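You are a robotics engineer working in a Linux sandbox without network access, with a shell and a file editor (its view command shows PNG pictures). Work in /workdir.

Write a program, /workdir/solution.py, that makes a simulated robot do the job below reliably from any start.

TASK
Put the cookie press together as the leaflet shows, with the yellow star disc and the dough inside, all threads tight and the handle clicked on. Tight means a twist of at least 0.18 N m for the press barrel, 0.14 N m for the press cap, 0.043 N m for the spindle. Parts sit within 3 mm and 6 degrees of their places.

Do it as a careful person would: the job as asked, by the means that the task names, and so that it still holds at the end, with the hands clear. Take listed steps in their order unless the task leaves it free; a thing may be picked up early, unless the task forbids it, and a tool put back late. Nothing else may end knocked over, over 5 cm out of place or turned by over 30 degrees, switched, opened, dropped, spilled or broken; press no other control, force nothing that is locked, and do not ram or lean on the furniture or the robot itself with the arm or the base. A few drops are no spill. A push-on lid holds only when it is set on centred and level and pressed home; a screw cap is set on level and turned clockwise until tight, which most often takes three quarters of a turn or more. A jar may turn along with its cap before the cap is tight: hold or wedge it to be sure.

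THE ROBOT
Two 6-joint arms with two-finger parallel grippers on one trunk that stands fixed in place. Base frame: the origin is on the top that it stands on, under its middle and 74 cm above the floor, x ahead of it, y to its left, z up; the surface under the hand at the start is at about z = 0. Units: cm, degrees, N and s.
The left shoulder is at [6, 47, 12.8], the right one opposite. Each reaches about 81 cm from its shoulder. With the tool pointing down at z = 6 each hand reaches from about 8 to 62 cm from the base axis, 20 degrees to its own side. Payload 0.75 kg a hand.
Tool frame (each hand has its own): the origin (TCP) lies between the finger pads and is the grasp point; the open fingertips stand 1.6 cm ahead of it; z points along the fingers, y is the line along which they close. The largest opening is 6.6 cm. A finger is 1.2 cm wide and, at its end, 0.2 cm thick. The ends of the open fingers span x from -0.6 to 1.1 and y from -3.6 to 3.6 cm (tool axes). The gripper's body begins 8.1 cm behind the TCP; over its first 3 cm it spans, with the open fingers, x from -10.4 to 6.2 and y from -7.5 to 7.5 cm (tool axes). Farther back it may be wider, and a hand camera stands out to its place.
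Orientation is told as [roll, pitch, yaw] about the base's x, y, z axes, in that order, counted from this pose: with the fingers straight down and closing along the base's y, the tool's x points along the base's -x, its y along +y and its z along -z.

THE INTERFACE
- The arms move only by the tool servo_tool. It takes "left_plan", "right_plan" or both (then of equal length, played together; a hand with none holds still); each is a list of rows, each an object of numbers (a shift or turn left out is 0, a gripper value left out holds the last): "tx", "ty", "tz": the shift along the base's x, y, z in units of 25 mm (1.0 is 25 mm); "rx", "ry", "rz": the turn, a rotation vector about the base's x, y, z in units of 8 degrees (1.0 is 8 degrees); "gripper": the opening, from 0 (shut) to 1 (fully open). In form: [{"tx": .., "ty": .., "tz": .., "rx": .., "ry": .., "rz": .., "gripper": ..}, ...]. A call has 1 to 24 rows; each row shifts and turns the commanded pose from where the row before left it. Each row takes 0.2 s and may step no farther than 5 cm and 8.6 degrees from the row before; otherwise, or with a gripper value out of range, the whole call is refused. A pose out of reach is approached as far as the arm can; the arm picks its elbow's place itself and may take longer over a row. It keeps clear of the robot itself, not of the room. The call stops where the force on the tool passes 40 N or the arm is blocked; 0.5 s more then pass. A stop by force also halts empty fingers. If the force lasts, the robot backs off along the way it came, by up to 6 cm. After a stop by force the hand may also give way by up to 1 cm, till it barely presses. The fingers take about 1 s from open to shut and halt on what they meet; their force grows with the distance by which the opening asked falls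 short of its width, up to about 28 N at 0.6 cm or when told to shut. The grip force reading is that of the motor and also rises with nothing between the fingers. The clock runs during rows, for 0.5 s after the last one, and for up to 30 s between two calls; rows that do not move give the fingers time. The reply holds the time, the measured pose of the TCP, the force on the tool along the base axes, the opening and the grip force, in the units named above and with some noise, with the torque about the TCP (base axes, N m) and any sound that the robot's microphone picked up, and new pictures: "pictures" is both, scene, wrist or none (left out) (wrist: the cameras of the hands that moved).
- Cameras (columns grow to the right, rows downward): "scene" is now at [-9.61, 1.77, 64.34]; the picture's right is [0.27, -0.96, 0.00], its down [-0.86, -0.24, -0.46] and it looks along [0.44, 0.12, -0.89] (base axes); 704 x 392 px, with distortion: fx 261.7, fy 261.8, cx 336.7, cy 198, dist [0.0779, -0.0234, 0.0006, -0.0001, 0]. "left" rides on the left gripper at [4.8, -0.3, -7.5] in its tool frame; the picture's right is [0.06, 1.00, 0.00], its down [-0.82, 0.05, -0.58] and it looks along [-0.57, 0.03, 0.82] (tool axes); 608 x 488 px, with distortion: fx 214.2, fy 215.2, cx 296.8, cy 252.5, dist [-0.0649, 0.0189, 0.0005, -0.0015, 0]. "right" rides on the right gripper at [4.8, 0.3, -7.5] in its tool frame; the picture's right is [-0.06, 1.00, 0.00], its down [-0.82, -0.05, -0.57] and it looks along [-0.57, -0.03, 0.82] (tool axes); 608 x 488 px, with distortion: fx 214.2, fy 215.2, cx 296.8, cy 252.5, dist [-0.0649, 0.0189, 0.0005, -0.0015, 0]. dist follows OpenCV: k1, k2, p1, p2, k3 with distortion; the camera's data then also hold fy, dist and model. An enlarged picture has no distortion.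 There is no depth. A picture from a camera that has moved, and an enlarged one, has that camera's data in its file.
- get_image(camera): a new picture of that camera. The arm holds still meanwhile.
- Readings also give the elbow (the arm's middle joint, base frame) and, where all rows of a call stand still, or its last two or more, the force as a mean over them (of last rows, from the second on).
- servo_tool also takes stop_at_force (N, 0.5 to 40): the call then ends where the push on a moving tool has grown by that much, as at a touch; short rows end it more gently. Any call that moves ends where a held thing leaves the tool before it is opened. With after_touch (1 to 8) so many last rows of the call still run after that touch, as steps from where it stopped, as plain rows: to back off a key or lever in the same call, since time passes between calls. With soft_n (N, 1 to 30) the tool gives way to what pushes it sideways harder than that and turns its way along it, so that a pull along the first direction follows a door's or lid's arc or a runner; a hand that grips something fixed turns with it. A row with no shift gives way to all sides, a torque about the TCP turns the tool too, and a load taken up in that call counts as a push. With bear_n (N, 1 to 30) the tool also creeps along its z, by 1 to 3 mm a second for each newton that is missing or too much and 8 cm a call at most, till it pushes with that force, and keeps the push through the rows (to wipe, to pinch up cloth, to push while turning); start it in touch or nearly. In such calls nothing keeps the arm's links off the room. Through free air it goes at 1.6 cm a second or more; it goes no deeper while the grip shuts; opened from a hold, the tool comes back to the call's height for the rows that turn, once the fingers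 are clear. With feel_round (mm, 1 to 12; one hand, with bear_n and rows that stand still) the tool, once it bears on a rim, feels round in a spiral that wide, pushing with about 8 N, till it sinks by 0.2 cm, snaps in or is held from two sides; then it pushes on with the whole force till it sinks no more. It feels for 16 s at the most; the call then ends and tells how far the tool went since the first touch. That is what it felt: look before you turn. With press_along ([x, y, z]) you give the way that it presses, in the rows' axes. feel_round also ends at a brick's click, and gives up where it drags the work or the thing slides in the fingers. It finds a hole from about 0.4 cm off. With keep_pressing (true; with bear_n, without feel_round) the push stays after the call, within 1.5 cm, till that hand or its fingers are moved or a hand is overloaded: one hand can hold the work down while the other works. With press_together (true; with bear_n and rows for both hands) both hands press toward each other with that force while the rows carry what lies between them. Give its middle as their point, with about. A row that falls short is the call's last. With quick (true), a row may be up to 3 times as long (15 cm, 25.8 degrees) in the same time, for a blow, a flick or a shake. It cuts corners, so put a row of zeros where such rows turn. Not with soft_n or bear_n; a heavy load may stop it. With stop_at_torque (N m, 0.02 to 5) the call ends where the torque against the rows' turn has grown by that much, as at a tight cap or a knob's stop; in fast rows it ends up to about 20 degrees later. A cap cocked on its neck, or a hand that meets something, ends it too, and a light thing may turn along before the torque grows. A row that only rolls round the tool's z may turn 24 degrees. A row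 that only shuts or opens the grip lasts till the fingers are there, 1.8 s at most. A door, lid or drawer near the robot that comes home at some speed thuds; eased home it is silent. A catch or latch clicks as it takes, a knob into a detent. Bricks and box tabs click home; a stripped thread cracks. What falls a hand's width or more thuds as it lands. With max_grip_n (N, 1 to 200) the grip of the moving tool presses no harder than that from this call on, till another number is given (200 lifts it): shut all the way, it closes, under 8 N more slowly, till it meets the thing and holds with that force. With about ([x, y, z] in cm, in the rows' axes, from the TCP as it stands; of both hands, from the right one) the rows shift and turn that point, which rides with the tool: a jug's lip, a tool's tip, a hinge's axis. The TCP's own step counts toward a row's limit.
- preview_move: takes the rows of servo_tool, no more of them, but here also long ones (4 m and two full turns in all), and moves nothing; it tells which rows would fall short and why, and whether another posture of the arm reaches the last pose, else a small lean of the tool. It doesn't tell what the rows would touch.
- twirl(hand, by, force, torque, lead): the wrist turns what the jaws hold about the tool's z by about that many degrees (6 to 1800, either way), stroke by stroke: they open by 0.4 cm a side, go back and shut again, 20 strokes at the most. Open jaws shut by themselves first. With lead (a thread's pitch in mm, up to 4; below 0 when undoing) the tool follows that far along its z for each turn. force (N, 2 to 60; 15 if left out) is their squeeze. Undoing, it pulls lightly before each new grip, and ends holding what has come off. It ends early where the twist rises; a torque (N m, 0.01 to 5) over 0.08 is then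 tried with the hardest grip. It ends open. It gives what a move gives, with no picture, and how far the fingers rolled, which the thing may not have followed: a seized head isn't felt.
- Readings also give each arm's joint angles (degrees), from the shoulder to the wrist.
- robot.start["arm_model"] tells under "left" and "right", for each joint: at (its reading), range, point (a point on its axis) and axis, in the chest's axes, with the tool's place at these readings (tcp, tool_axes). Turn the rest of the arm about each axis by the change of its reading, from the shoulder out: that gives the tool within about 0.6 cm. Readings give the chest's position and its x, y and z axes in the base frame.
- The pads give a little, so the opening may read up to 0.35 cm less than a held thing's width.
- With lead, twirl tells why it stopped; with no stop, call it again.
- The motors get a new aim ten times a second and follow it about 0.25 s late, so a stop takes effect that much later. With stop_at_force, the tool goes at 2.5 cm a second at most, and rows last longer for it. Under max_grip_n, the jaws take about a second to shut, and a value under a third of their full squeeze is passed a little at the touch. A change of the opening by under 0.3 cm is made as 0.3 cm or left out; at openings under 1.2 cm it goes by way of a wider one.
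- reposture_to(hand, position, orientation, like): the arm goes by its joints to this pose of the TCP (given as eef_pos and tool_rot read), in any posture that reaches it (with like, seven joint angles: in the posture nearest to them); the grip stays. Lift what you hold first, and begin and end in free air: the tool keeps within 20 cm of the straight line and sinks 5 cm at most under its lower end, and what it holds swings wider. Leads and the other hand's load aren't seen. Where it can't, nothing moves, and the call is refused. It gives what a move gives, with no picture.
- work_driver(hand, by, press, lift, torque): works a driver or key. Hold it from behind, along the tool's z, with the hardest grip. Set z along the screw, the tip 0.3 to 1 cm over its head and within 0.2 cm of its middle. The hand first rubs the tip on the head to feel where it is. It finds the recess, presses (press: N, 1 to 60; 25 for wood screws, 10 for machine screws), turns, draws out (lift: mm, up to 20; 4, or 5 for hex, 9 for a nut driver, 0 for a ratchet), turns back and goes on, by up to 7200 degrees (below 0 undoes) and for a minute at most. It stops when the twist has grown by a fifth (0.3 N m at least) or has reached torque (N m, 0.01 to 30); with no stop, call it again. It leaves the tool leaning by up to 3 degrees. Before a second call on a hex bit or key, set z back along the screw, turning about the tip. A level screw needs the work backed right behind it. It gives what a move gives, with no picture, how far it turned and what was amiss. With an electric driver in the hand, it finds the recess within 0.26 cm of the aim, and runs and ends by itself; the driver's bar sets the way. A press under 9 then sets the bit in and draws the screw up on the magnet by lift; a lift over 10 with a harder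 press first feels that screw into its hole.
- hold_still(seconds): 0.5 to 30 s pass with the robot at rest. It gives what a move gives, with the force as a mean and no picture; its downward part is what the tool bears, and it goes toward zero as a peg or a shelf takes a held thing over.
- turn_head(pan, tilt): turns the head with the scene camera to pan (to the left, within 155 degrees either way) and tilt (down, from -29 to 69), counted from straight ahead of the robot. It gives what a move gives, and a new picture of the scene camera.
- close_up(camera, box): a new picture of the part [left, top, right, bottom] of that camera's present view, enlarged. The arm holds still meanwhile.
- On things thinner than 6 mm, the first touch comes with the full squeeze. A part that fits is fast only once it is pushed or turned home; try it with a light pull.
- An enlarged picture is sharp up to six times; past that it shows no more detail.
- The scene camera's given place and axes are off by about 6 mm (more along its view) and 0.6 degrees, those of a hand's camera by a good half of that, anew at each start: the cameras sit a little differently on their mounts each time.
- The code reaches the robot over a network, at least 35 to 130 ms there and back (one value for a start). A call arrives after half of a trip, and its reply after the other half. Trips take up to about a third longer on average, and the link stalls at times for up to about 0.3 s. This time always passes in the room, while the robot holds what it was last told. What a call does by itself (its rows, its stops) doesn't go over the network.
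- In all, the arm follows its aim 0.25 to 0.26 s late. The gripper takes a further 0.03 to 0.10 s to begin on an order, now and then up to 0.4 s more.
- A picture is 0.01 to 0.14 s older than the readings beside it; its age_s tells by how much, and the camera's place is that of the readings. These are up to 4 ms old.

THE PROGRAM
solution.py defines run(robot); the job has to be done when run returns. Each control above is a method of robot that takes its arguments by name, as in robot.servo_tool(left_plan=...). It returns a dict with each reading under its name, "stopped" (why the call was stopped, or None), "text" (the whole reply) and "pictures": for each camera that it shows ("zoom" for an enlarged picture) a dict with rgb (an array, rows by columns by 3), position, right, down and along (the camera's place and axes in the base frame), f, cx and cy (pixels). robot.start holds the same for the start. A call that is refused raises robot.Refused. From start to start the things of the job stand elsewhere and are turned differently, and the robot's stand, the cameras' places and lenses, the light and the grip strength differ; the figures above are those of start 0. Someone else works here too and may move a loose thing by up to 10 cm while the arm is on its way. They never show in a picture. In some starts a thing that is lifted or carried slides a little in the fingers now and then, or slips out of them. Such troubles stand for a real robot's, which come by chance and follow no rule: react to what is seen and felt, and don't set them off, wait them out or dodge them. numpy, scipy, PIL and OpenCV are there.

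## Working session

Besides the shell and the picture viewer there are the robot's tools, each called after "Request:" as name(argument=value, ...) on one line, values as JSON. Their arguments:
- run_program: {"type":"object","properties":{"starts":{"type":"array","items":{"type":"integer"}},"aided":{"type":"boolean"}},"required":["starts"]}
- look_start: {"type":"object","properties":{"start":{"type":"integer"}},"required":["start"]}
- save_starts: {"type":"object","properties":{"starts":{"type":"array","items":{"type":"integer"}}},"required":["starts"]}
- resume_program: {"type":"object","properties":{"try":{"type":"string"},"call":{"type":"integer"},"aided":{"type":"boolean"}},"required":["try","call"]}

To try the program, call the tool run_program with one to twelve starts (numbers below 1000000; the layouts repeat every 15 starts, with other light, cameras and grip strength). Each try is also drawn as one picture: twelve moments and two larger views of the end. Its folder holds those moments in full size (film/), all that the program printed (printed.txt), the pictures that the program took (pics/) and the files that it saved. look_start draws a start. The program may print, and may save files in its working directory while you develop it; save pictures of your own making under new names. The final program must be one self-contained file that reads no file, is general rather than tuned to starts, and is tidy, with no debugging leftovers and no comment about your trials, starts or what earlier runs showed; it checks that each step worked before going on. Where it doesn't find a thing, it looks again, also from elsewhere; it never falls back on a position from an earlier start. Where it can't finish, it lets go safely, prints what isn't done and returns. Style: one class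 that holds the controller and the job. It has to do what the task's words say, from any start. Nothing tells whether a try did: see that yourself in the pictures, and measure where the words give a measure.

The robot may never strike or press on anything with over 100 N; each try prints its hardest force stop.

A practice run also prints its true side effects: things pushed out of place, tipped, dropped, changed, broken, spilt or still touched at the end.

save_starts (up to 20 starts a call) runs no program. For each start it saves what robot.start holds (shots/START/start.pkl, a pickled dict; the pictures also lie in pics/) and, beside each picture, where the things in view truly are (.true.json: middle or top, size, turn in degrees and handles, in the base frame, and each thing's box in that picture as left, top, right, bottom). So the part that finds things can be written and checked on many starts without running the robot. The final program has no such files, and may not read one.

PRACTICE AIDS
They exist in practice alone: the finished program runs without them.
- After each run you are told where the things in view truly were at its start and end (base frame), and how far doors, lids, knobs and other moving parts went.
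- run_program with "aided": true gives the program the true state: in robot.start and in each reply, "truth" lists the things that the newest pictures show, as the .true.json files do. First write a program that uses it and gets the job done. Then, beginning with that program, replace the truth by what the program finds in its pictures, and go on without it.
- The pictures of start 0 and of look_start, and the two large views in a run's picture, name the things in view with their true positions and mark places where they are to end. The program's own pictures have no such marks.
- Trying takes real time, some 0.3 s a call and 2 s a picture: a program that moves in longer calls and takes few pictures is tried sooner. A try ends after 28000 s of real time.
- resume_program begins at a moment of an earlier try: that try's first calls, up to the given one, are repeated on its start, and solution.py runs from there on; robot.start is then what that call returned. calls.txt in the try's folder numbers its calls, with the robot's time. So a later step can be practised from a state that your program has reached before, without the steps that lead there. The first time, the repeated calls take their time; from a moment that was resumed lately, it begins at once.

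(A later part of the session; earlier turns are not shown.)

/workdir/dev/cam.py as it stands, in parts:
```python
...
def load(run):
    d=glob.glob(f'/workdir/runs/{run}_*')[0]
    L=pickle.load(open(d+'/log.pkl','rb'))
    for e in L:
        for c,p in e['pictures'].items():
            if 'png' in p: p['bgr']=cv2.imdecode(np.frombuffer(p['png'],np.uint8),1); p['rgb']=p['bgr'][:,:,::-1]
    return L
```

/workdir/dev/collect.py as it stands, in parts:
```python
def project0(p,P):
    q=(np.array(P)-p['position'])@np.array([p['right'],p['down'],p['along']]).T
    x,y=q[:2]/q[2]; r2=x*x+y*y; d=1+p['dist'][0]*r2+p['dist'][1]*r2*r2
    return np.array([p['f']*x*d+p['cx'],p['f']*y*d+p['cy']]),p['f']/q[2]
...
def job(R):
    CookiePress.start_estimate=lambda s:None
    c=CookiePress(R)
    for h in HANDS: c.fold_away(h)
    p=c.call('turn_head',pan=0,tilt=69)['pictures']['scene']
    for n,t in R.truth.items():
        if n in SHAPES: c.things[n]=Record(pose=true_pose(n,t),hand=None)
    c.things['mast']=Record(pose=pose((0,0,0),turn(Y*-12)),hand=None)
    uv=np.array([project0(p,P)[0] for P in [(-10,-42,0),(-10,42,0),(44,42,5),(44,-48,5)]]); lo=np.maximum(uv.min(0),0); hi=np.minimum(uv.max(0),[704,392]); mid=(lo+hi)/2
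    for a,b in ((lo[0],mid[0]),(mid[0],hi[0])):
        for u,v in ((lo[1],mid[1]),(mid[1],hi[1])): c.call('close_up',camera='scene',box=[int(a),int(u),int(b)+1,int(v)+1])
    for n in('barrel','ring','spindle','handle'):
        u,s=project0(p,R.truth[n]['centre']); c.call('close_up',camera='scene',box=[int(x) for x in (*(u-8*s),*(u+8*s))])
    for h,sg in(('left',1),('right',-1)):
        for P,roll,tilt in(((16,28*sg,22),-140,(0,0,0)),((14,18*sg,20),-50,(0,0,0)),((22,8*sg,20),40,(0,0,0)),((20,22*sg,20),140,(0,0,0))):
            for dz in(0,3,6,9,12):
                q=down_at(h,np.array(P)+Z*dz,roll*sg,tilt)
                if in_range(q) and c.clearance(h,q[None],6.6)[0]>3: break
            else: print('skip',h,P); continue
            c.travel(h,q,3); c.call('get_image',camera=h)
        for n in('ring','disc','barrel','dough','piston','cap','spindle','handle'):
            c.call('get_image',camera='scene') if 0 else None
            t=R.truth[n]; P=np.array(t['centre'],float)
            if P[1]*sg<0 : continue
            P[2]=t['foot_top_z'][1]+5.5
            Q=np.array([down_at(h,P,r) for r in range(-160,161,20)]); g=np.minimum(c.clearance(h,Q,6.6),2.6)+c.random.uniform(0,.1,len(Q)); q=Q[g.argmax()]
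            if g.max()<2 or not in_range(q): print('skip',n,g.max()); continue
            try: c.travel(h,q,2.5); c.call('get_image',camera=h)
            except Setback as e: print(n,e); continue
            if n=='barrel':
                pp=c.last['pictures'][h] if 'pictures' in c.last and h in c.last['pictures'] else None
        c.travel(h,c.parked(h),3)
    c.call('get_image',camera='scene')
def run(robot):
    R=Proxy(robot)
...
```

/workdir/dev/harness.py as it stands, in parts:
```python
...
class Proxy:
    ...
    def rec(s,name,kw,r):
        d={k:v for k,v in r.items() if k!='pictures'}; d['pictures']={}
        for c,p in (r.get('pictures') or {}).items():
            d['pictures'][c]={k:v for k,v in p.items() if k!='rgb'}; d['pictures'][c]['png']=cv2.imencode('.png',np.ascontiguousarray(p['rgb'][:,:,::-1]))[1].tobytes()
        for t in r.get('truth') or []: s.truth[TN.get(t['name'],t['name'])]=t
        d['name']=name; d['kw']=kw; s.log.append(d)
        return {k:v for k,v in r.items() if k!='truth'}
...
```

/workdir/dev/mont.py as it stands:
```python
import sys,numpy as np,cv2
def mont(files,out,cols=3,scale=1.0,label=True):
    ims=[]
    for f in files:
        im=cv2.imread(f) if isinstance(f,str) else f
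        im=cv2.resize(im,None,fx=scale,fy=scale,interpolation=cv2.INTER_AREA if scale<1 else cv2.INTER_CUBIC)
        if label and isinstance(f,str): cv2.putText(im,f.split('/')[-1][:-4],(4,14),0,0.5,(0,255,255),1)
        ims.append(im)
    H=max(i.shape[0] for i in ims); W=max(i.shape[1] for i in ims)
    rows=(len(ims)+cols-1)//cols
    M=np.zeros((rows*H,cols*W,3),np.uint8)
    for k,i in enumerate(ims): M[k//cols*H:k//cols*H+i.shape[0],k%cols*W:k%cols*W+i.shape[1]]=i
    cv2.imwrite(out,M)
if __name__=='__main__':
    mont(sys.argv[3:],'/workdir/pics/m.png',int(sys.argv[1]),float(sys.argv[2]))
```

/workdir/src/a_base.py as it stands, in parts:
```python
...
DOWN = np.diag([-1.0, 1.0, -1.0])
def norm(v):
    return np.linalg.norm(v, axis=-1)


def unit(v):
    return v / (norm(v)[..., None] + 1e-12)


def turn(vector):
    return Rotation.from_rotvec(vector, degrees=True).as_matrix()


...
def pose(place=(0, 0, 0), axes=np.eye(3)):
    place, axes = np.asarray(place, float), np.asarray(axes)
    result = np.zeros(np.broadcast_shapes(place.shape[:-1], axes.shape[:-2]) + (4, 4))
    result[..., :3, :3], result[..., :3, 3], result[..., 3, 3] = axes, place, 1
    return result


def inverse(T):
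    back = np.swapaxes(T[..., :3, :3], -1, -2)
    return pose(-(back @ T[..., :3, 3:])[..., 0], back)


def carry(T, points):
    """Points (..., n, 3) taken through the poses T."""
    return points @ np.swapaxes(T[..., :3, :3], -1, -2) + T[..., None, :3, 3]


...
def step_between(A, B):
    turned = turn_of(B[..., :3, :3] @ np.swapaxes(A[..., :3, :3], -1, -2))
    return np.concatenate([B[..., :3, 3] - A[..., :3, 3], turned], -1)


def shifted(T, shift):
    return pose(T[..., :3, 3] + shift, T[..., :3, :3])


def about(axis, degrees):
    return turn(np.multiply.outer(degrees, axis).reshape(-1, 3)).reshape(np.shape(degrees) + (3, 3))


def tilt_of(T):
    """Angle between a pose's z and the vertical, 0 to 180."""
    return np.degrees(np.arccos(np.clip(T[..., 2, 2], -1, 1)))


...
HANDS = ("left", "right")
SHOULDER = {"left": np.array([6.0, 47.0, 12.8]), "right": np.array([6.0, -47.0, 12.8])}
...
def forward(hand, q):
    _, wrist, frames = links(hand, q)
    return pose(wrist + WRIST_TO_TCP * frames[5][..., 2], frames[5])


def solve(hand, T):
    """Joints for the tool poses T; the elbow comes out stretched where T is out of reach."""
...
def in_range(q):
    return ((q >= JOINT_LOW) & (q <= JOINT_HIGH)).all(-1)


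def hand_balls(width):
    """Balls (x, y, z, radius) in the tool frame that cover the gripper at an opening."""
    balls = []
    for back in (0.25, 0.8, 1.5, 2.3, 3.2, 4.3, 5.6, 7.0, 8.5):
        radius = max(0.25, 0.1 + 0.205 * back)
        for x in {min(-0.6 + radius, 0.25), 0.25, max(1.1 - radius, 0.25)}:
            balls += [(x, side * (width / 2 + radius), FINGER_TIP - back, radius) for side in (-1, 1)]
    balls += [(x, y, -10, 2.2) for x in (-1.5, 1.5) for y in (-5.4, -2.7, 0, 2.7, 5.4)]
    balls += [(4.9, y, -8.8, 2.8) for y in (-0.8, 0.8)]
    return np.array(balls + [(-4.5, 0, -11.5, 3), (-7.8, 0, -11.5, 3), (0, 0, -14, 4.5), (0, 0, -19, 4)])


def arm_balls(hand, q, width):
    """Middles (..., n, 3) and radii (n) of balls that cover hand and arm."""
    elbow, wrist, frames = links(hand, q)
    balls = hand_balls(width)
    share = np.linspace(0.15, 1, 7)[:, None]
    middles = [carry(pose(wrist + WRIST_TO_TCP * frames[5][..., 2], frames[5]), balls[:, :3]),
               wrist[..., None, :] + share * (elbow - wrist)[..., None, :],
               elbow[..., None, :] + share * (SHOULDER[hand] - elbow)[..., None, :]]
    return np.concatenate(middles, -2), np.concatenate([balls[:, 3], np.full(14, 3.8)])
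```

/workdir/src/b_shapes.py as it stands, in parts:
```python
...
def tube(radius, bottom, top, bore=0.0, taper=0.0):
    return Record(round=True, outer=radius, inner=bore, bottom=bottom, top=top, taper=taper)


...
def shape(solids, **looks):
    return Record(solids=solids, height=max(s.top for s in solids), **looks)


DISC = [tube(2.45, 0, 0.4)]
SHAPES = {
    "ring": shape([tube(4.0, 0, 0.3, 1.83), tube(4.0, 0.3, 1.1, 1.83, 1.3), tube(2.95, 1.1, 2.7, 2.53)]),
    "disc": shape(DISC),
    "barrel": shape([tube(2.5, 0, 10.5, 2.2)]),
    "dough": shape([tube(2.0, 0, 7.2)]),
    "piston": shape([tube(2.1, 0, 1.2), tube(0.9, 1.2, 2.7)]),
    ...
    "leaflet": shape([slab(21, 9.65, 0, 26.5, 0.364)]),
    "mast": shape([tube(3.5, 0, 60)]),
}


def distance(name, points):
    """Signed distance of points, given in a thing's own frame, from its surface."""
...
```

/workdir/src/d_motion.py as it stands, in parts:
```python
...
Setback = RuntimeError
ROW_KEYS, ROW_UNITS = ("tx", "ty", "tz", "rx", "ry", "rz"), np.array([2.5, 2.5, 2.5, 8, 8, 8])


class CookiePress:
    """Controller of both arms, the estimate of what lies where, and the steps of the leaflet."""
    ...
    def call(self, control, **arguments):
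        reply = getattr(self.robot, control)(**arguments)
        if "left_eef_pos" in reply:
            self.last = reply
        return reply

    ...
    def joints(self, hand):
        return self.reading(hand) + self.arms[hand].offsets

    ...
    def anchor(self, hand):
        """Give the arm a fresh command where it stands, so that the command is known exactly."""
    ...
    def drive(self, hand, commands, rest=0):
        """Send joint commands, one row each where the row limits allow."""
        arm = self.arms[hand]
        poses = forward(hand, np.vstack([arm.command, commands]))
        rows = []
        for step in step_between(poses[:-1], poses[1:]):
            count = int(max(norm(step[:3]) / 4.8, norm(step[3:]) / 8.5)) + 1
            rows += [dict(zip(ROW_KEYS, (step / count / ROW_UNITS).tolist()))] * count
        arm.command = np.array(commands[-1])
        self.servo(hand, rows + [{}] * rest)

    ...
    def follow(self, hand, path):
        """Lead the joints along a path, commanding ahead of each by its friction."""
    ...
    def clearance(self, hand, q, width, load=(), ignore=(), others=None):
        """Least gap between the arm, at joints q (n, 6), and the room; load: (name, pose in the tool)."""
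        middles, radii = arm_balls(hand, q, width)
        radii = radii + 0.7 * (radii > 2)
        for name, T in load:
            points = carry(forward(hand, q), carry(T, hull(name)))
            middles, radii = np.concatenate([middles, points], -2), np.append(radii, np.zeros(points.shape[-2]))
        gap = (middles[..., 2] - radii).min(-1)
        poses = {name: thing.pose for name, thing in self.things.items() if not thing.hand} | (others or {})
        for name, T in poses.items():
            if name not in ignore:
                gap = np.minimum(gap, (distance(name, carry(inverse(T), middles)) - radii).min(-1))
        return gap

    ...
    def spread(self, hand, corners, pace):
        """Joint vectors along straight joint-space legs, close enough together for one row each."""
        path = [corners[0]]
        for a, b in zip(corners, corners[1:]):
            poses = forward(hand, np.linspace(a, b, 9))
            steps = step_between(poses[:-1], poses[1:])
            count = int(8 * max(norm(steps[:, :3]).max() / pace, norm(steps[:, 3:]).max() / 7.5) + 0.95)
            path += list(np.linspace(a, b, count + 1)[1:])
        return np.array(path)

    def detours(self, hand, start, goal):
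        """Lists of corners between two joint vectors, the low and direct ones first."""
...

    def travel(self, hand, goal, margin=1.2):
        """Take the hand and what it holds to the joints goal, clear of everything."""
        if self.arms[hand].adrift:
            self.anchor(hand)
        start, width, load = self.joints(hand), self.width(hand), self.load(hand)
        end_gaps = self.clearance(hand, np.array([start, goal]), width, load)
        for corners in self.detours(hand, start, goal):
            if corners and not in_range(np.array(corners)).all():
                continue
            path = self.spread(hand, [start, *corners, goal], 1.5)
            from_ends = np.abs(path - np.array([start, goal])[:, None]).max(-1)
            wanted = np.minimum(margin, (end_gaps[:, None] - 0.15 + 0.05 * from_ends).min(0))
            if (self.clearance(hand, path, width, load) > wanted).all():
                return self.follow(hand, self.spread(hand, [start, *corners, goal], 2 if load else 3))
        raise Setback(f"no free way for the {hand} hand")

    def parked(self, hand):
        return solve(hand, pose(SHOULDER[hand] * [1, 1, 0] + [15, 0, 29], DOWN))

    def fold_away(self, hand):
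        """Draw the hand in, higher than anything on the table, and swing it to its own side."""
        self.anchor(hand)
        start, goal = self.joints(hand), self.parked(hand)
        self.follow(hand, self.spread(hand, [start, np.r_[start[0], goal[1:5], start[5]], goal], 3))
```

```bash
cd /workdir/dev && cat > ld.py <<'EOF'
import sys,glob,pickle,cv2,numpy as np
sys.path.insert(0,'/workdir/dev')
from mont import mont
def load(run,start=None,pics=True):
    d=glob.glob(f'/workdir/runs/{run}_start{"*" if start is None else start}')[0]
    L=pickle.load(open(d+'/log.pkl','rb'))
    if pics:
        for e in L:
            for c,p in e['pictures'].items(): p['bgr']=cv2.imdecode(np.frombuffer(p['png'],np.uint8),1); p['rgb']=p['bgr'][:,:,::-1]
    return L
if __name__=='__main__':
    run,start,cols,sc=sys.argv[1:5]; sel=sys.argv[5:]; L=load(run,start); ims=[]
    for i,e in enumerate(L):
        for c,p in e['pictures'].items():
            if str(i) in sel or c in sel or f'{i}{c[0]}' in sel:
                im=p['bgr'].copy(); cv2.putText(im,str(i),(5,25),0,.8,(0,255,255),2); ims.append(im)
    if not sel: print([(i,c,p['rgb'].shape[:2],round(p['f'])) for i,e in enumerate(L) for c,p in e['pictures'].items()])
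    else: mont(ims,'/workdir/pics/m.png',int(cols),float(sc))
EOF
python3 ld.py 032 1 1 1; python3 ld.py 032 1 2 1 zoom
```

```text
[(0, 'scene', (392, 704), 312), (0, 'right', (488, 608), 214), (0, 'left', (488, 608), 214), (5, 'scene', (392, 704), 312), (6, 'zoom', (390, 704), 963), (7, 'zoom', (390, 704), 971), (8, 'zoom', (390, 704), 963), (9, 'zoom', (390, 704), 971), (10, 'zoom', (390, 704), 1702), (11, 'zoom', (390, 704), 1700), (12, 'zoom', (390, 704), 1473), (13, 'zoom', (390, 704), 1689), (15, 'left', (488, 608), 214), (17, 'left', (488, 608), 214), (19, 'left', (488, 608), 214), (21, 'left', (488, 608), 214), (23, 'left', (488, 608), 214), (25, 'left', (488, 608), 214), (27, 'left', (488, 608), 214), (30, 'right', (488, 608), 214), (32, 'right', (488, 608), 214), (34, 'right', (488, 608), 214), (36, 'right', (488, 608), 214), (39, 'right', (488, 608), 214), (44, 'right', (488, 608), 214), (46, 'right', (488, 608), 214), (48, 'right', (488, 608), 214), (50, 'scene', (392, 704), 312)]
```

View /workdir/pics/m.png

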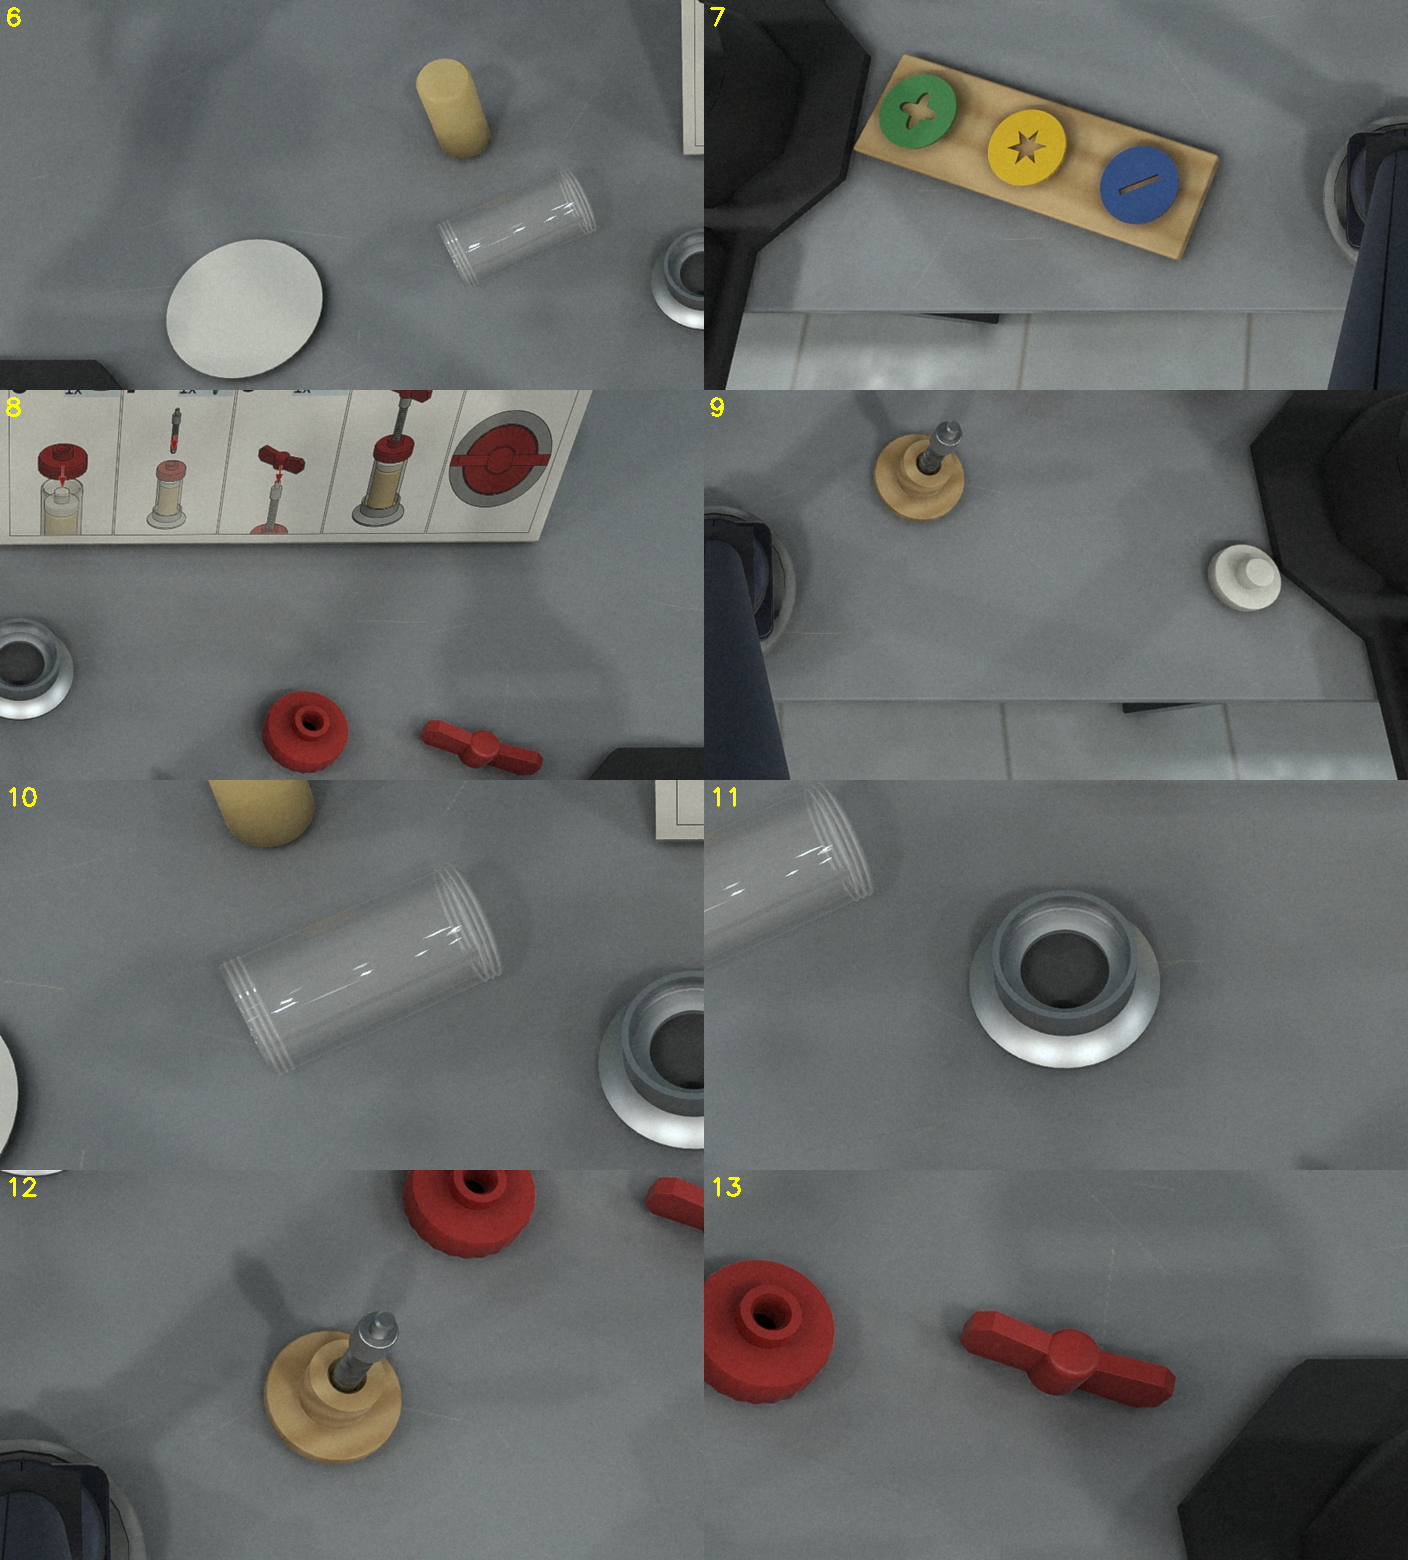

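```bash
cd /workdir/dev && python3 ld.py 032 1 3 0.8 15 17 19 21 23 25 27 30 34 39 44 48
```

```text
(no output)
```

View /workdir/pics/m.png

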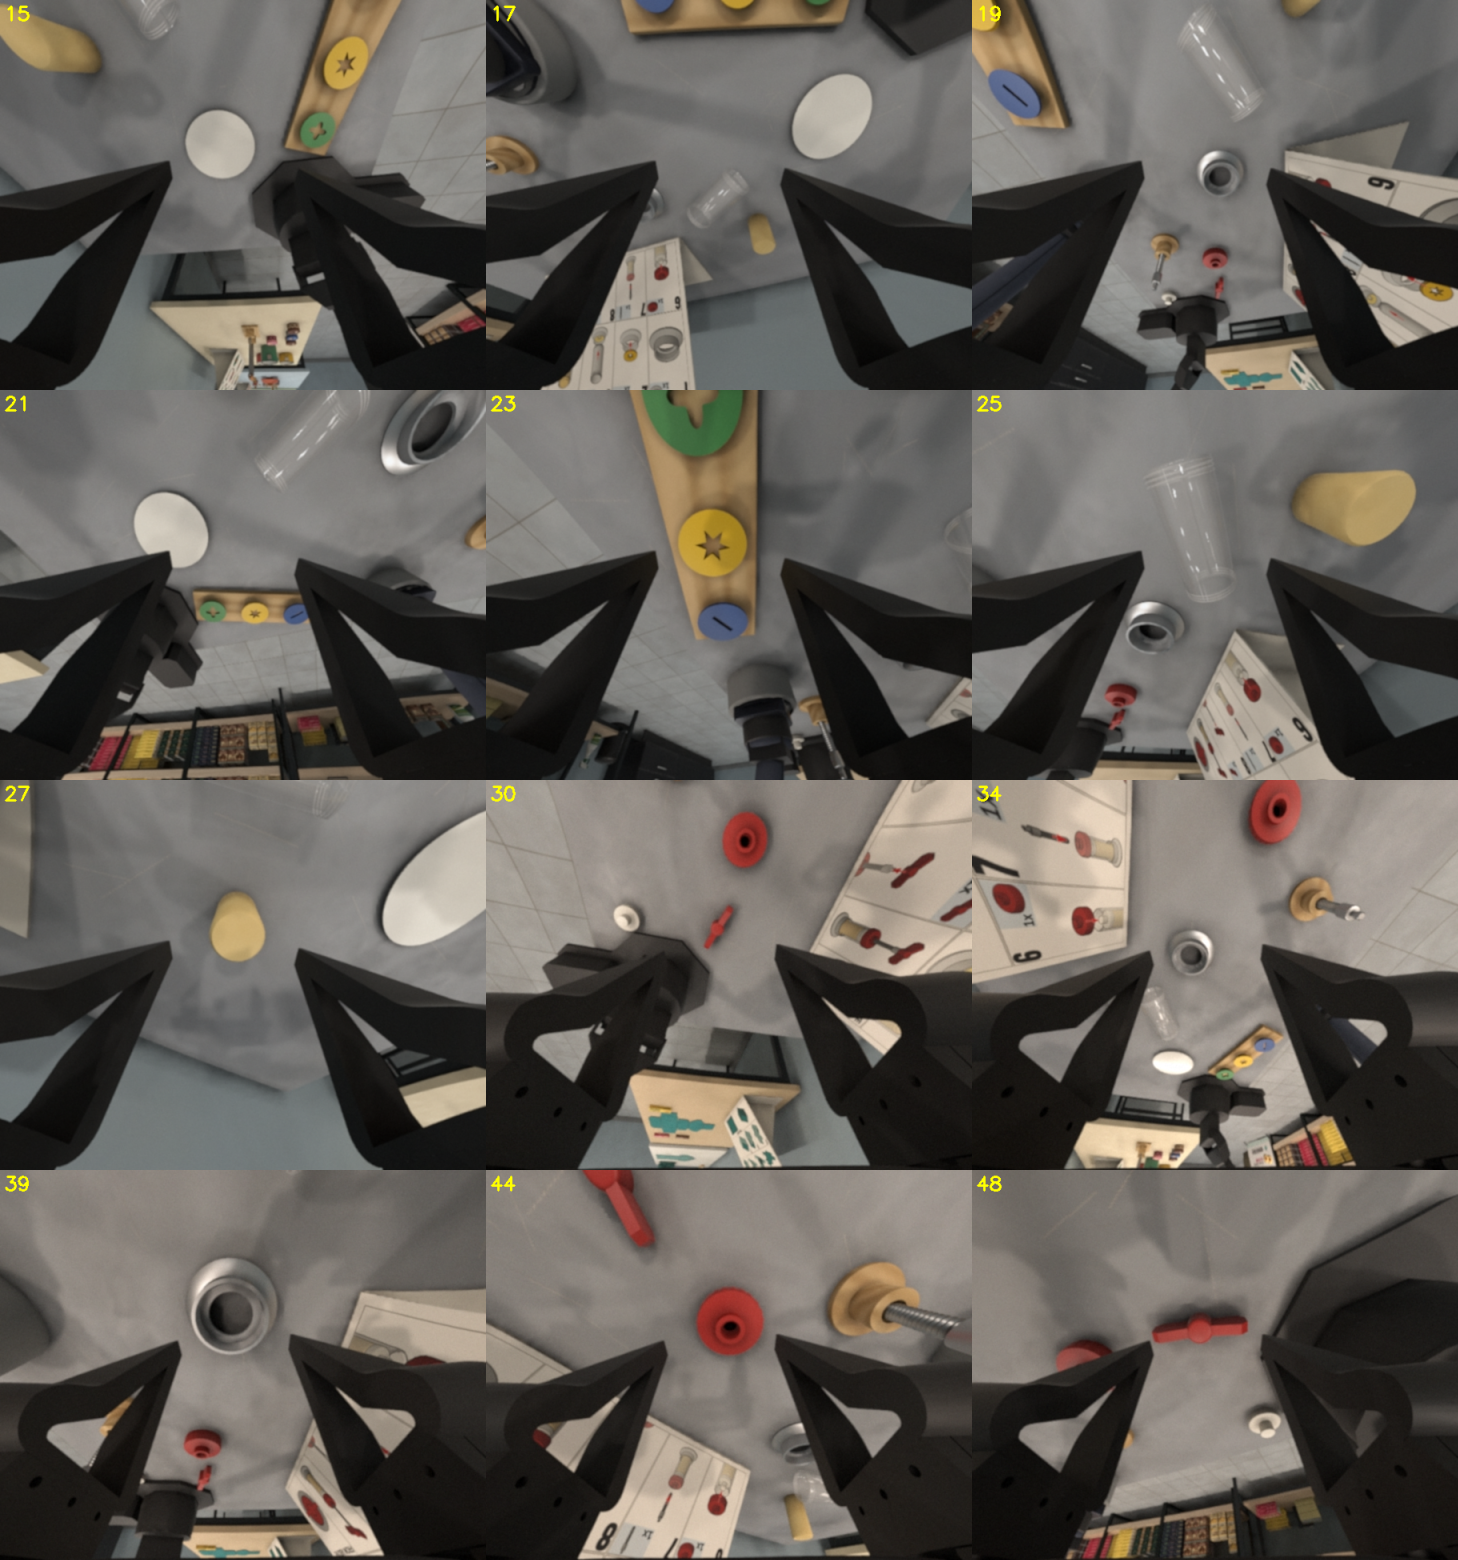

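```bash
cd /workdir && cat > dev/probe.py <<'EOF'
import re
def job(R):
    CookiePress.start_estimate=lambda s:None
    c=CookiePress(R)
    for h in HANDS: c.fold_away(h)
    out=[]; rng=np.random.default_rng(1)
    for k in range(700):
        h=HANDS[k%2]; sg=1 if h=='left' else -1
        z=rng.choice([2.5,3.5,5,8,12,16,20,25]); roll=rng.uniform(-165,165); tilt=np.zeros(3)
        if rng.random()<.25: tilt[:2]=rng.normal(size=2); tilt=unit(tilt)*45; z=rng.choice([3,5.5,9])
        if k%4<2: a=np.radians(rng.uniform(0,125))*-sg; d=np.array([np.cos(a),np.sin(a),0]); P=[SHOULDER[h]*[1,1,0]+d*r+Z*z for r in np.linspace(26,8,19)]; kind='base'
        else: a=np.radians(rng.uniform(-15,125))*sg; d=np.array([np.cos(a),np.sin(a),0]); P=[d*r+Z*z for r in np.linspace(22,4,19)]; kind='mast'
        Q=solve(h,pose(np.array(P),turn(tilt)@DOWN)); Q[:,5]=roll
        ok=in_range(Q); n=len(Q) if ok.all() else ok.argmin(); Q=Q[:n]
        if n<6: continue
        top=solve(h,shifted(forward(h,Q[0]),Z*8)); q0=c.arms[h].command
        if not in_range(top): continue
        path=np.vstack([np.linspace(q0,top,5),Q]); T=forward(h,path)
        rows=[dict(zip(ROW_KEYS,(s/ROW_UNITS).tolist())) for s in step_between(T[:-1],T[1:])]
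        try: r=R._r.preview_move(**{h+'_plan':rows})
        except R.Refused as e: print(e); continue
        out.append((h,kind,path[1:],r['text']))
        if k<6: print(r['text'][:500], [x for x in r])
    pickle.dump(out,open('probe.pkl','wb'))
def run(robot):
    R=Proxy(robot)
    job(R)
EOF
cat src/a_base.py src/b_shapes.py src/d_motion.py dev/harness.py dev/probe.py > solution.py
```

```text
(no output)
```

Request:
run_program(starts=[3], aided=true)

```text
start 3: the program ran to its end; ended at 98 s after 656 calls; force stops 0; side effects: none; picture: runs/033_start3/film.png
truly, at the start (base frame, cm): press foot ring middle [18.4, -1.5, 1.4], turned 106.0 degrees; star disc middle [14.3, 19.5, 2.4], turned -66.0 degrees; dough log middle [21.5, 21.7, 2.0], turned 152.0 degrees; piston middle [2.3, -26.7, 1.4], turned 66.0 degrees; press barrel middle [30.1, 9.2, 2.5], turned -82.0 degrees; press cap middle [17.3, -34.0, 1.3], turned -45.0 degrees; spindle middle [19.5, -20.0, 5.8], turned -90.0 degrees; press handle middle [11.4, -14.2, 1.2], turned -115.0 degrees; leaflet middle [40.5, -32.3, 13.3], turned -72.0 degrees; spindle block middle [19.5, -20.0, 1.8], turned -90.0 degrees; ribbon disc middle [14.8, 11.7, 2.4], turned -46.0 degrees; disc board middle [14.3, 19.5, 1.1], turned -86.0 degrees; dough saucer middle [27.6, 32.9, 0.4], turned -87.0 degrees; flower disc middle [13.8, 27.3, 2.4], turned -86.0 degrees
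truly, at the end (base frame, cm): press foot ring middle [18.4, -1.5, 1.4], turned 106.0 degrees; star disc middle [14.3, 19.5, 2.4], turned -66.0 degrees; dough log middle [21.5, 21.7, 2.0], turned 152.0 degrees; piston middle [2.3, -26.7, 1.4], turned 66.0 degrees; press barrel middle [30.1, 9.2, 2.5], turned -82.0 degrees; press cap middle [17.3, -34.0, 1.3], turned -45.0 degrees; spindle middle [19.5, -20.0, 5.8], turned -90.0 degrees; press handle middle [11.4, -14.2, 1.2], turned -115.0 degrees; leaflet middle [40.5, -32.3, 13.3], turned -72.0 degrees; dough saucer middle [27.6, 32.9, 0.4], turned -87.0 degrees; flower disc middle [13.8, 27.3, 2.4], turned -86.0 degrees; spindle block middle [19.5, -20.0, 1.8], turned -90.0 degrees; disc board middle [14.3, 19.5, 1.1], turned -86.0 degrees; ribbon disc middle [14.8, 11.7, 2.4], turned -46.0 degrees
left hand would fall short: row 13, 14, 15, 16, 17, 18, 19, 20, 21, 22, 23 (row 13: the arm would meet the robot's body; short by 0.6 cm and 1.0 degrees; no clear posture reaches the last pose from here) ['stopped', 'text', 'left hand would fall short', 'truth', 'pictures']
right hand would fall short: row 16, 17, 18, 19, 20, 21, 22, 23 (row 16: the arm would meet the robot's body; short by 0.4 cm and 0.0 degrees; no clear posture reaches the last pose from here) ['stopped', 'text', 'right hand would fall short', 'truth', 'pictures']
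left hand would fall short: row 21, 22, 23 (row 21: the arm would meet the robot's body; short by 0.7 cm and 1.0 degrees; no clear posture reaches the last pose from here; it does with the tool turned by [-11.0, 10.0, 0.0] degrees about the base axes) ['stopped', 'text', 'left hand would fall short', 'truth', 'pictures']
right hand would fall short: row 20, 21, 22, 23 (row 20: the arm would meet the robot's body; short by 0.7 cm and 1.0 degrees; no clear posture reaches the last pose from here; it does with the tool turned by [-14.0, 6.0, 0.0] degrees about the base axes) ['stopped', 'text', 'right hand would fall short', 'truth', 'pictures']
left hand would fall short: row 9, 10, 11, 12, 13 (row 9: the arm would meet the robot's body; short by 0.6 cm and 0.0 degrees; no clear posture reaches the last pose from here; it does with the tool turned by [25.0, 11.0, -12.0] degrees about the base axes) ['stopped', 'text', 'left hand would fall short', 'truth', 'pictures']
right hand would fall short: row 17, 18, 19, 20, 21, 22, 23 (row 17: the arm would meet the robot's body; short by 0.8 cm and 0.0 degrees; no clear posture reaches the last pose from here) ['stopped', 'text', 'right hand would fall short', 'truth', 'pictures']
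```

```bash
cd /workdir/dev && cat > fitself.py <<'EOF'
import sys,pickle,re; sys.path.insert(0,'/workdir/src')
from a_base import *
np.set_printoptions(precision=1,suppress=True,linewidth=170)
D=pickle.load(open('/workdir/runs/033_start3/probe.pkl','rb'))
from collections import Counter
B=[];why=Counter()
for h,kind,path,text in D:
    m=re.search(r'\(row (\d+): ([^;]*); short by ([\d.]+)',text)
    if not m: why['none']+=1; B.append((h,kind,path[-1],False)); continue
    k=int(m.group(1))-1; why[m.group(2)]+=1
    if 'body' not in m.group(2) or k<6: why['early']+=1; continue
    f=min(float(m.group(3)),1.5); B.append((h,kind,path[k]+(path[k-1]-path[k])*f,True))
print(why)
for kind in('base','mast'):
    rows=[]
    for h,k,q,hit in B:
        if k==kind and hit:
            T=forward(h,q); p=T[:3,3]; c=SHOULDER[h] if kind=='base' else np.zeros(3); d=(p-c)[:2]
            if tilt_of(T)<170: continue
            x=T[:2,0]; sg=1 if h=='left' else -1
            ang=np.degrees(np.arctan2(np.cross(unit(-d),x),unit(-d)@x))
            rows.append((p[2],abs(ang),norm(d),np.degrees(np.arctan2(d[1]*sg,d[0]))))
    rows=np.array(rows)
    for z in(2.5,3.5,5,8,12,16,20,25):
        r=rows[np.abs(rows[:,0]-z)<.3]; r=r[np.argsort(r[:,1])]
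        print(kind,z,' '.join('%d:%.1f%s'%(a,d,'(%d)'%b if kind=='mast' else '') for _,a,d,b in r[::2]))
pickle.dump(B,open('B.pkl','wb'))
EOF
python3 fitself.py 2>&1 | grep -v Deprec | grep -v np.cross
```

```text
Counter({"the arm would meet the robot's body": 500, 'none': 152, 'early': 6})
base 2.5 3:13.6 5:13.1 12:13.8 18:14.1 29:14.8 35:16.4 56:18.1 66:17.7 74:17.1 84:17.9 100:17.7 105:17.5 115:18.2 120:17.2 147:16.5 155:15.7 162:14.8
base 3.5 0:13.4 5:13.1 12:14.6 25:14.6 31:15.7 35:16.6 53:17.8 60:17.1 64:16.9 77:17.4 78:17.4 97:17.5 100:16.8 102:17.7 107:18.0 119:17.7 129:16.1 163:14.6
base 5 5:12.5 7:13.4 10:13.8 29:15.4 73:17.1 87:17.2 104:17.0 118:16.6 128:17.1 142:14.6 149:14.9 158:14.7
base 8 13:13.3 34:14.8 41:15.1 48:15.6 62:16.2 74:15.8 95:16.0 98:15.4 103:16.1 114:16.1 116:16.0 121:15.6 133:15.2 137:14.2 141:13.5 145:13.4 152:14.0
base 12 28:8.7 49:9.8 56:10.1 57:9.6 62:9.7 70:10.2 92:10.1 95:9.8 107:9.6 121:9.4 127:9.5 129:9.5 142:8.8
base 16 
base 20 
base 25 
mast 2.5 7:8.1(3) 21:7.9(72) 28:8.1(13) 35:8.8(15) 47:9.7(7) 56:10.4(64) 69:10.8(52) 71:10.8(55) 74:10.7(109) 84:10.7(8) 98:10.6(16) 122:10.4(32) 136:9.5(3) 149:9.7(52) 157:12.9(87) 166:11.6(38) 173:14.1(120)
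mast 3.5 6:7.9(72) 32:8.1(-14) 54:9.9(90) 57:10.0(-11) 66:10.4(124) 83:10.1(50) 107:10.3(123) 125:9.6(26) 136:8.8(51) 160:9.2(60) 162:10.9(0)
mast 5 4:8.8(122) 17:6.9(10) 27:7.4(120) 32:7.9(35) 47:8.9(-12) 78:9.5(30) 85:10.1(102) 102:9.4(93) 112:9.6(7) 126:9.0(82) 129:8.8(51) 142:9.1(62) 150:7.0(91) 156:14.3(123) 172:11.7(66) 176:13.5(102)
mast 8 2:8.6(118) 12:5.5(6) 19:4.8(2) 28:5.4(28) 42:6.5(-9) 64:8.1(27) 80:9.2(85) 94:8.5(62) 104:8.8(79) 110:8.0(69) 124:7.8(19) 148:7.9(105) 154:7.4(-4) 156:7.7(3) 174:10.2(9)
mast 12 1:5.3(100) 14:5.9(60) 23:5.1(41) 37:6.1(68) 39:6.6(62) 48:7.6(99) 59:7.4(113) 64:5.7(52) 80:6.5(-5) 89:10.1(108) 101:9.0(109) 134:5.7(29) 153:10.3(56) 172:8.2(40)
mast 16 25:4.5(58) 57:6.5(92) 65:8.2(120) 85:6.2(58) 89:7.8(91) 97:5.6(56) 149:8.0(94) 167:8.6(43) 171:4.4(77)
mast 20 22:6.5(88) 42:5.0(87) 54:6.1(76) 66:7.8(92) 72:5.4(95) 89:4.4(53) 108:5.2(64) 125:6.0(75) 134:13.8(109) 155:4.8(7) 160:10.4(122) 174:9.1(124)
mast 25 7:6.4(109) 23:6.0(90) 66:4.8(88) 107:10.3(123) 144:9.8(114) 154:4.9(32) 155:4.8(24) 172:4.5(35)
```

```bash
cd /workdir/dev && cat > fitself2.py <<'EOF'
import sys,pickle
exec(open('/workdir/src/a_base.py').read()); exec(open('/workdir/src/b_shapes.py').read())
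from scipy.optimize import least_squares
np.set_printoptions(precision=1,suppress=True,linewidth=170)
B=pickle.load(open('B.pkl','rb'))
H=hand_balls(6.6); print(len(H))
def data(kind):
    S=[b for b in B if b[1]==kind]; M=[];T=[]
    for h,k,q,hit in S:
        m,r=arm_balls(h,q,6.6); o=SHOULDER[h]*[1,1,0] if kind=='base' else 0
        M.append(m[:-7]-o); T.append(shifted(forward(h,q),-o))
    return np.array(M),r[:-7],np.array([b[3] for b in S]),np.array(T)
n=len(H)
def balls(x,M,r,T):
    M=M.copy(); r=r.copy()
    ex=np.array([[x[0],0,x[1]],[x[0],0,x[1]],[x[3]/2,0,x[4]],[x[3],0,x[4]]]); M[:,n-6:n-2]=carry(T,ex); r[n-6:n-4]=x[2]; r[n-4:n-2]=x[5]; r[n-2:]=x[6]
    return M,r
Db=data('base'); Dm=data('mast')
def gaps(x):
    SHAPES['b']=shape([tube(x[7],0,x[8]),tube(x[9],x[8],x[10]),tube(x[11],x[10],x[12])]); SHAPES['f']=shape([tube(x[13],0,x[14])]); SHAPES['p']=shape([tube(x[15],0,70)])
    M,r=balls(x,Db[0],Db[1],Db[3]); gb=distance('b',M)-r
    M,r=balls(x,Dm[0],Dm[1],Dm[3]); gm=np.minimum(distance('f',M),distance('p',carry(inverse(pose((x[16],0,0),turn(Y*x[17]))),M)))-r
    return gb,gm
hit=np.r_[Db[2],Dm[2]]
def res(x):
    g=np.r_[tuple(a.min(1) for a in gaps(x))]; return np.r_[np.where(hit,g,np.minimum(g,0)),(x-x0)*0.03]
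best=None; rng=np.random.default_rng(0)
x0=np.array([4.9,-8.8,2.0,-8.5,-11.5,1.5,3.5, 11,3,10,12,7,18, 5,8,3,0,-12])
for k in range(8):
    o=least_squares(res,x0+rng.normal(size=len(x0))*(k>0)*1.2,loss='soft_l1',f_scale=.5,max_nfev=60)
    if best is None or o.cost<best.cost: best=o
x=best.x; print(best.cost,x[:7],x[7:13],x[13:]); f=best.fun[:len(hit)]
print('base',np.percentile(f[:len(Db[2])][Db[2]],[1,5,25,50,75,95,99]),'mast',np.percentile(f[len(Db[2]):][Dm[2]],[1,5,25,50,75,95,99]))
from collections import Counter
for g,D in zip(gaps(x),(Db,Dm)): print(Counter(tuple(H[min(i,n-1),[0,2]].round(1).tolist()) if i<n else 'fore' for i in g.argmin(1)[D[2]]))
EOF
python3 fitself2.py
```

```text
54
40.32516809682015 [  4.1  -8.4   2.   -8.9 -11.9   2.7   3. ] [13.2  3.4 11.5  8.4  6.2 11.7] [  5.4   6.2   2.    3.5 -18.8]
base [-1.3 -0.9 -0.3 -0.   0.3  0.8  1.3] mast [-1.1 -0.8 -0.2  0.   0.2  0.6  1.1]
Counter({(0.8, 1.4): 32, (0.2, -6.9): 25, (-0.4, 1.4): 25, (-0.2, 0.1): 22, (-0.0, -0.7): 20, (0.7, 0.1): 20, (0.2, -5.4): 19, (0.5, -0.7): 14, (0.2, -4.0): 13, (1.5, -10.0): 7, (4.9, -8.8): 6, (-7.8, -11.5): 6, (-0.3, 0.8): 5, (-1.5, -10.0): 4, (0.8, 0.8): 4, (0.2, 1.4): 4, (0.2, -2.7): 2, (0.3, -1.6): 2})
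Counter({(-7.8, -11.5): 58, (-1.5, -10.0): 44, (4.9, -8.8): 30, (1.5, -10.0): 27, (0.2, -4.0): 24, (-0.4, 1.4): 20, (0.2, -2.7): 13, (0.8, 1.4): 11, (0.2, -6.9): 9, (0.0, -19.0): 8, (0.5, -0.7): 6, (0.2, -1.6): 5, (0.2, -5.4): 2, (-0.0, -0.7): 2, (0.8, 0.8): 2, (0.3, -1.6): 1, (0.7, 0.1): 1, 'fore': 1})
```

```bash
cd /workdir && python3 - <<'EOF'
s=open('src/b_shapes.py').read()
s=s.replace('''    "mast": shape([tube(3.5, 0, 60)]),
}
''','''    "mast foot": shape([tube(5.3, 0, 6)]),
    "mast": shape([tube(2.3, 0, 62)]),
    "left base": shape(ARM_BASE),
    "right base": shape(ARM_BASE),
}
ROBOT_BODY = {"mast foot": pose(), "mast": pose(2.5 * X, turn(-17 * Y)),
              "left base": pose(SHOULDER["left"] * [1, 1, 0]), "right base": pose(SHOULDER["right"] * [1, 1, 0])}
''').replace("DISC = [tube(2.45, 0, 0.4)]\n","DISC = [tube(2.45, 0, 0.4)]\nARM_BASE = [tube(11.8, 0, 2.2), tube(9.8, 2.2, 7.5), tube(5.5, 7.5, 12)]\n")
open('src/b_shapes.py','w').write(s)
s=open('src/a_base.py').read()
s=s.replace('''               elbow[..., None, :] + share * (SHOULDER[hand] - elbow)[..., None, :]]
    return np.concatenate(middles, -2), np.concatenate([balls[:, 3], np.full(14, 3.8)])''','''               elbow[..., None, :] + share[:4] * (SHOULDER[hand] - elbow)[..., None, :]]
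    return np.concatenate(middles, -2), np.concatenate([balls[:, 3], np.full(11, 3.8)])''')
s=s.replace("balls += [(4.9, y, -8.8, 2.8) for y in (-0.8, 0.8)]","balls += [(4.4, y, -8.6, 2.4) for y in (-0.8, 0.8)]").replace("(-4.5, 0, -11.5, 3), (-7.8, 0, -11.5, 3), (0, 0, -14, 4.5), (0, 0, -19, 4)","(-4.5, 0, -11.8, 2.6), (-8.4, 0, -11.8, 2.6), (0, 0, -14, 4), (0, 0, -19, 3.6)")
open('src/a_base.py','w').write(s)
s=open('src/d_motion.py').read()
s=s.replace('''        poses = forward(hand, np.vstack([arm.command, commands]))
        rows = []
        for step in step_between(poses[:-1], poses[1:]):
            count = int(max(norm(step[:3]) / 4.8, norm(step[3:]) / 8.5)) + 1
            rows += [dict(zip(ROW_KEYS, (step / count / ROW_UNITS).tolist()))] * count
''','''        rows = []
        for step in steps_along(hand, np.vstack([arm.command, commands])):
            count = int(max(norm(step[:3]) / 4.8, norm(step[3:]) / 8.5)) + 1
            rows += [row(step / count)] * count
''').replace('''ROW_KEYS, ROW_UNITS = ("tx", "ty", "tz", "rx", "ry", "rz"), np.array([2.5, 2.5, 2.5, 8, 8, 8])
''','''

def row(step):
    return dict(zip(("tx", "ty", "tz", "rx", "ry", "rz"), (step / [2.5, 2.5, 2.5, 8, 8, 8]).tolist()))


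def steps_along(hand, path):
    poses = forward(hand, path)
    return step_between(poses[:-1], poses[1:])
''').replace('''            poses = forward(hand, np.linspace(a, b, 9))
            steps = step_between(poses[:-1], poses[1:])
''','''            steps = steps_along(hand, np.linspace(a, b, 9))
''').replace('''poses = {name: thing.pose for name, thing in self.things.items() if not thing.hand} | (others or {})
        for name, T in poses.items():''','''poses = {name: thing.pose for name, thing in self.things.items() if not thing.hand}
        for name, T in (ROBOT_BODY | poses | (others or {})).items():''')
a=s.index("    def travel("); b=s.index("    def parked(")
s=s[:a]+'''    def allowed(self, hand, path):
        """Whether the robot would follow a path that begins where the hand is without meeting itself."""
        arm = self.arms[hand]
        picks = np.unique(np.linspace(0, len(path) - 1, 24).round().astype(int))
        rows = [row(step) for step in steps_along(hand, np.vstack([arm.command, path[picks] - arm.offsets + arm.sag]))]
        return "fall short" not in self.call("preview_move", **{hand + "_plan": rows})["text"]

    def route(self, hand, goal, margin=1.2):
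        """A path to the joints goal that keeps the hand and what it holds clear of everything, or None."""
        if self.arms[hand].adrift:
            self.anchor(hand)
        start, width, load = self.joints(hand), self.width(hand), self.load(hand)
        ends = np.array([start, goal])
        end_gaps, refusals = self.clearance(hand, ends, width, load), 0
        for corners in self.detours(hand, start, goal):
            if corners and not in_range(np.array(corners)).all():
                continue
            path = self.spread(hand, [start, *corners, goal], 2 if load else 2.8)
            from_ends = np.abs(path - ends[:, None]).max(-1)
            wanted = np.minimum(margin + 0.4 * refusals, (end_gaps[:, None] - 0.15 + 0.05 * from_ends).min(0))
            if (self.clearance(hand, path, width, load) > wanted).all():
                if self.allowed(hand, path):
                    return path
                refusals += 1
                if refusals == 4:
                    break
        return None

    def travel(self, hand, goal, margin=1.2):
        path = self.route(hand, goal, margin)
        if path is None:
            raise Setback(f"no free way for the {hand} hand")
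        self.follow(hand, path)

'''+s[b:]
open('src/d_motion.py','w').write(s)
s=open('dev/collect.py').read()
s=s.replace("    c.things['mast']=Record(pose=pose((0,0,0),turn(Y*-12)),hand=None)\n","")
s=s.replace("for n in('barrel','ring','spindle','handle'):","for n in('barrel','spindle'):")
s=s.replace("            c.travel(h,q,3); c.call('get_image',camera=h)\n","""            try: c.travel(h,q,3); c.call('get_image',camera=h)
            except Setback as e: print(P,e)
""")
s=s.replace("""            try: c.travel(h,q,2.5); c.call('get_image',camera=h)
""","""            if n=='barrel':
                Q=solve(h,pose(P,about(Z,t['yaw']+np.array([90,-90]))@DOWN)); g=c.clearance(h,Q,6.6)-99*~in_range(Q); q=Q[g.argmax()]
                if g.max()<2: print('skip barrel'); continue
            try: c.travel(h,q,2.5); pp=c.call('get_image',camera=h)['pictures'][h]
""").replace("""            if n=='barrel':
                pp=c.last['pictures'][h] if 'pictures' in c.last and h in c.last['pictures'] else None
""","""            u,s=project0(pp,t['centre']); k=9 if n=='barrel' else 6; c.call('close_up',camera=h,box=[int(x) for x in (*np.maximum(u-k*s,0),*(u+k*s))])
""").replace("    c.call('get_image',camera='scene')\ndef run","def run").replace("            c.call('get_image',camera='scene') if 0 else None\n","")
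s=s.replace("P,e)\n","P,e)\n            if roll==40: c.call('get_image',camera='scene')\n")
open('dev/collect.py','w').write(s)
EOF
cat src/a_base.py src/b_shapes.py src/d_motion.py dev/harness.py dev/collect.py > solution.py && python3 -c "import solution"
```

```text
(no output)
```

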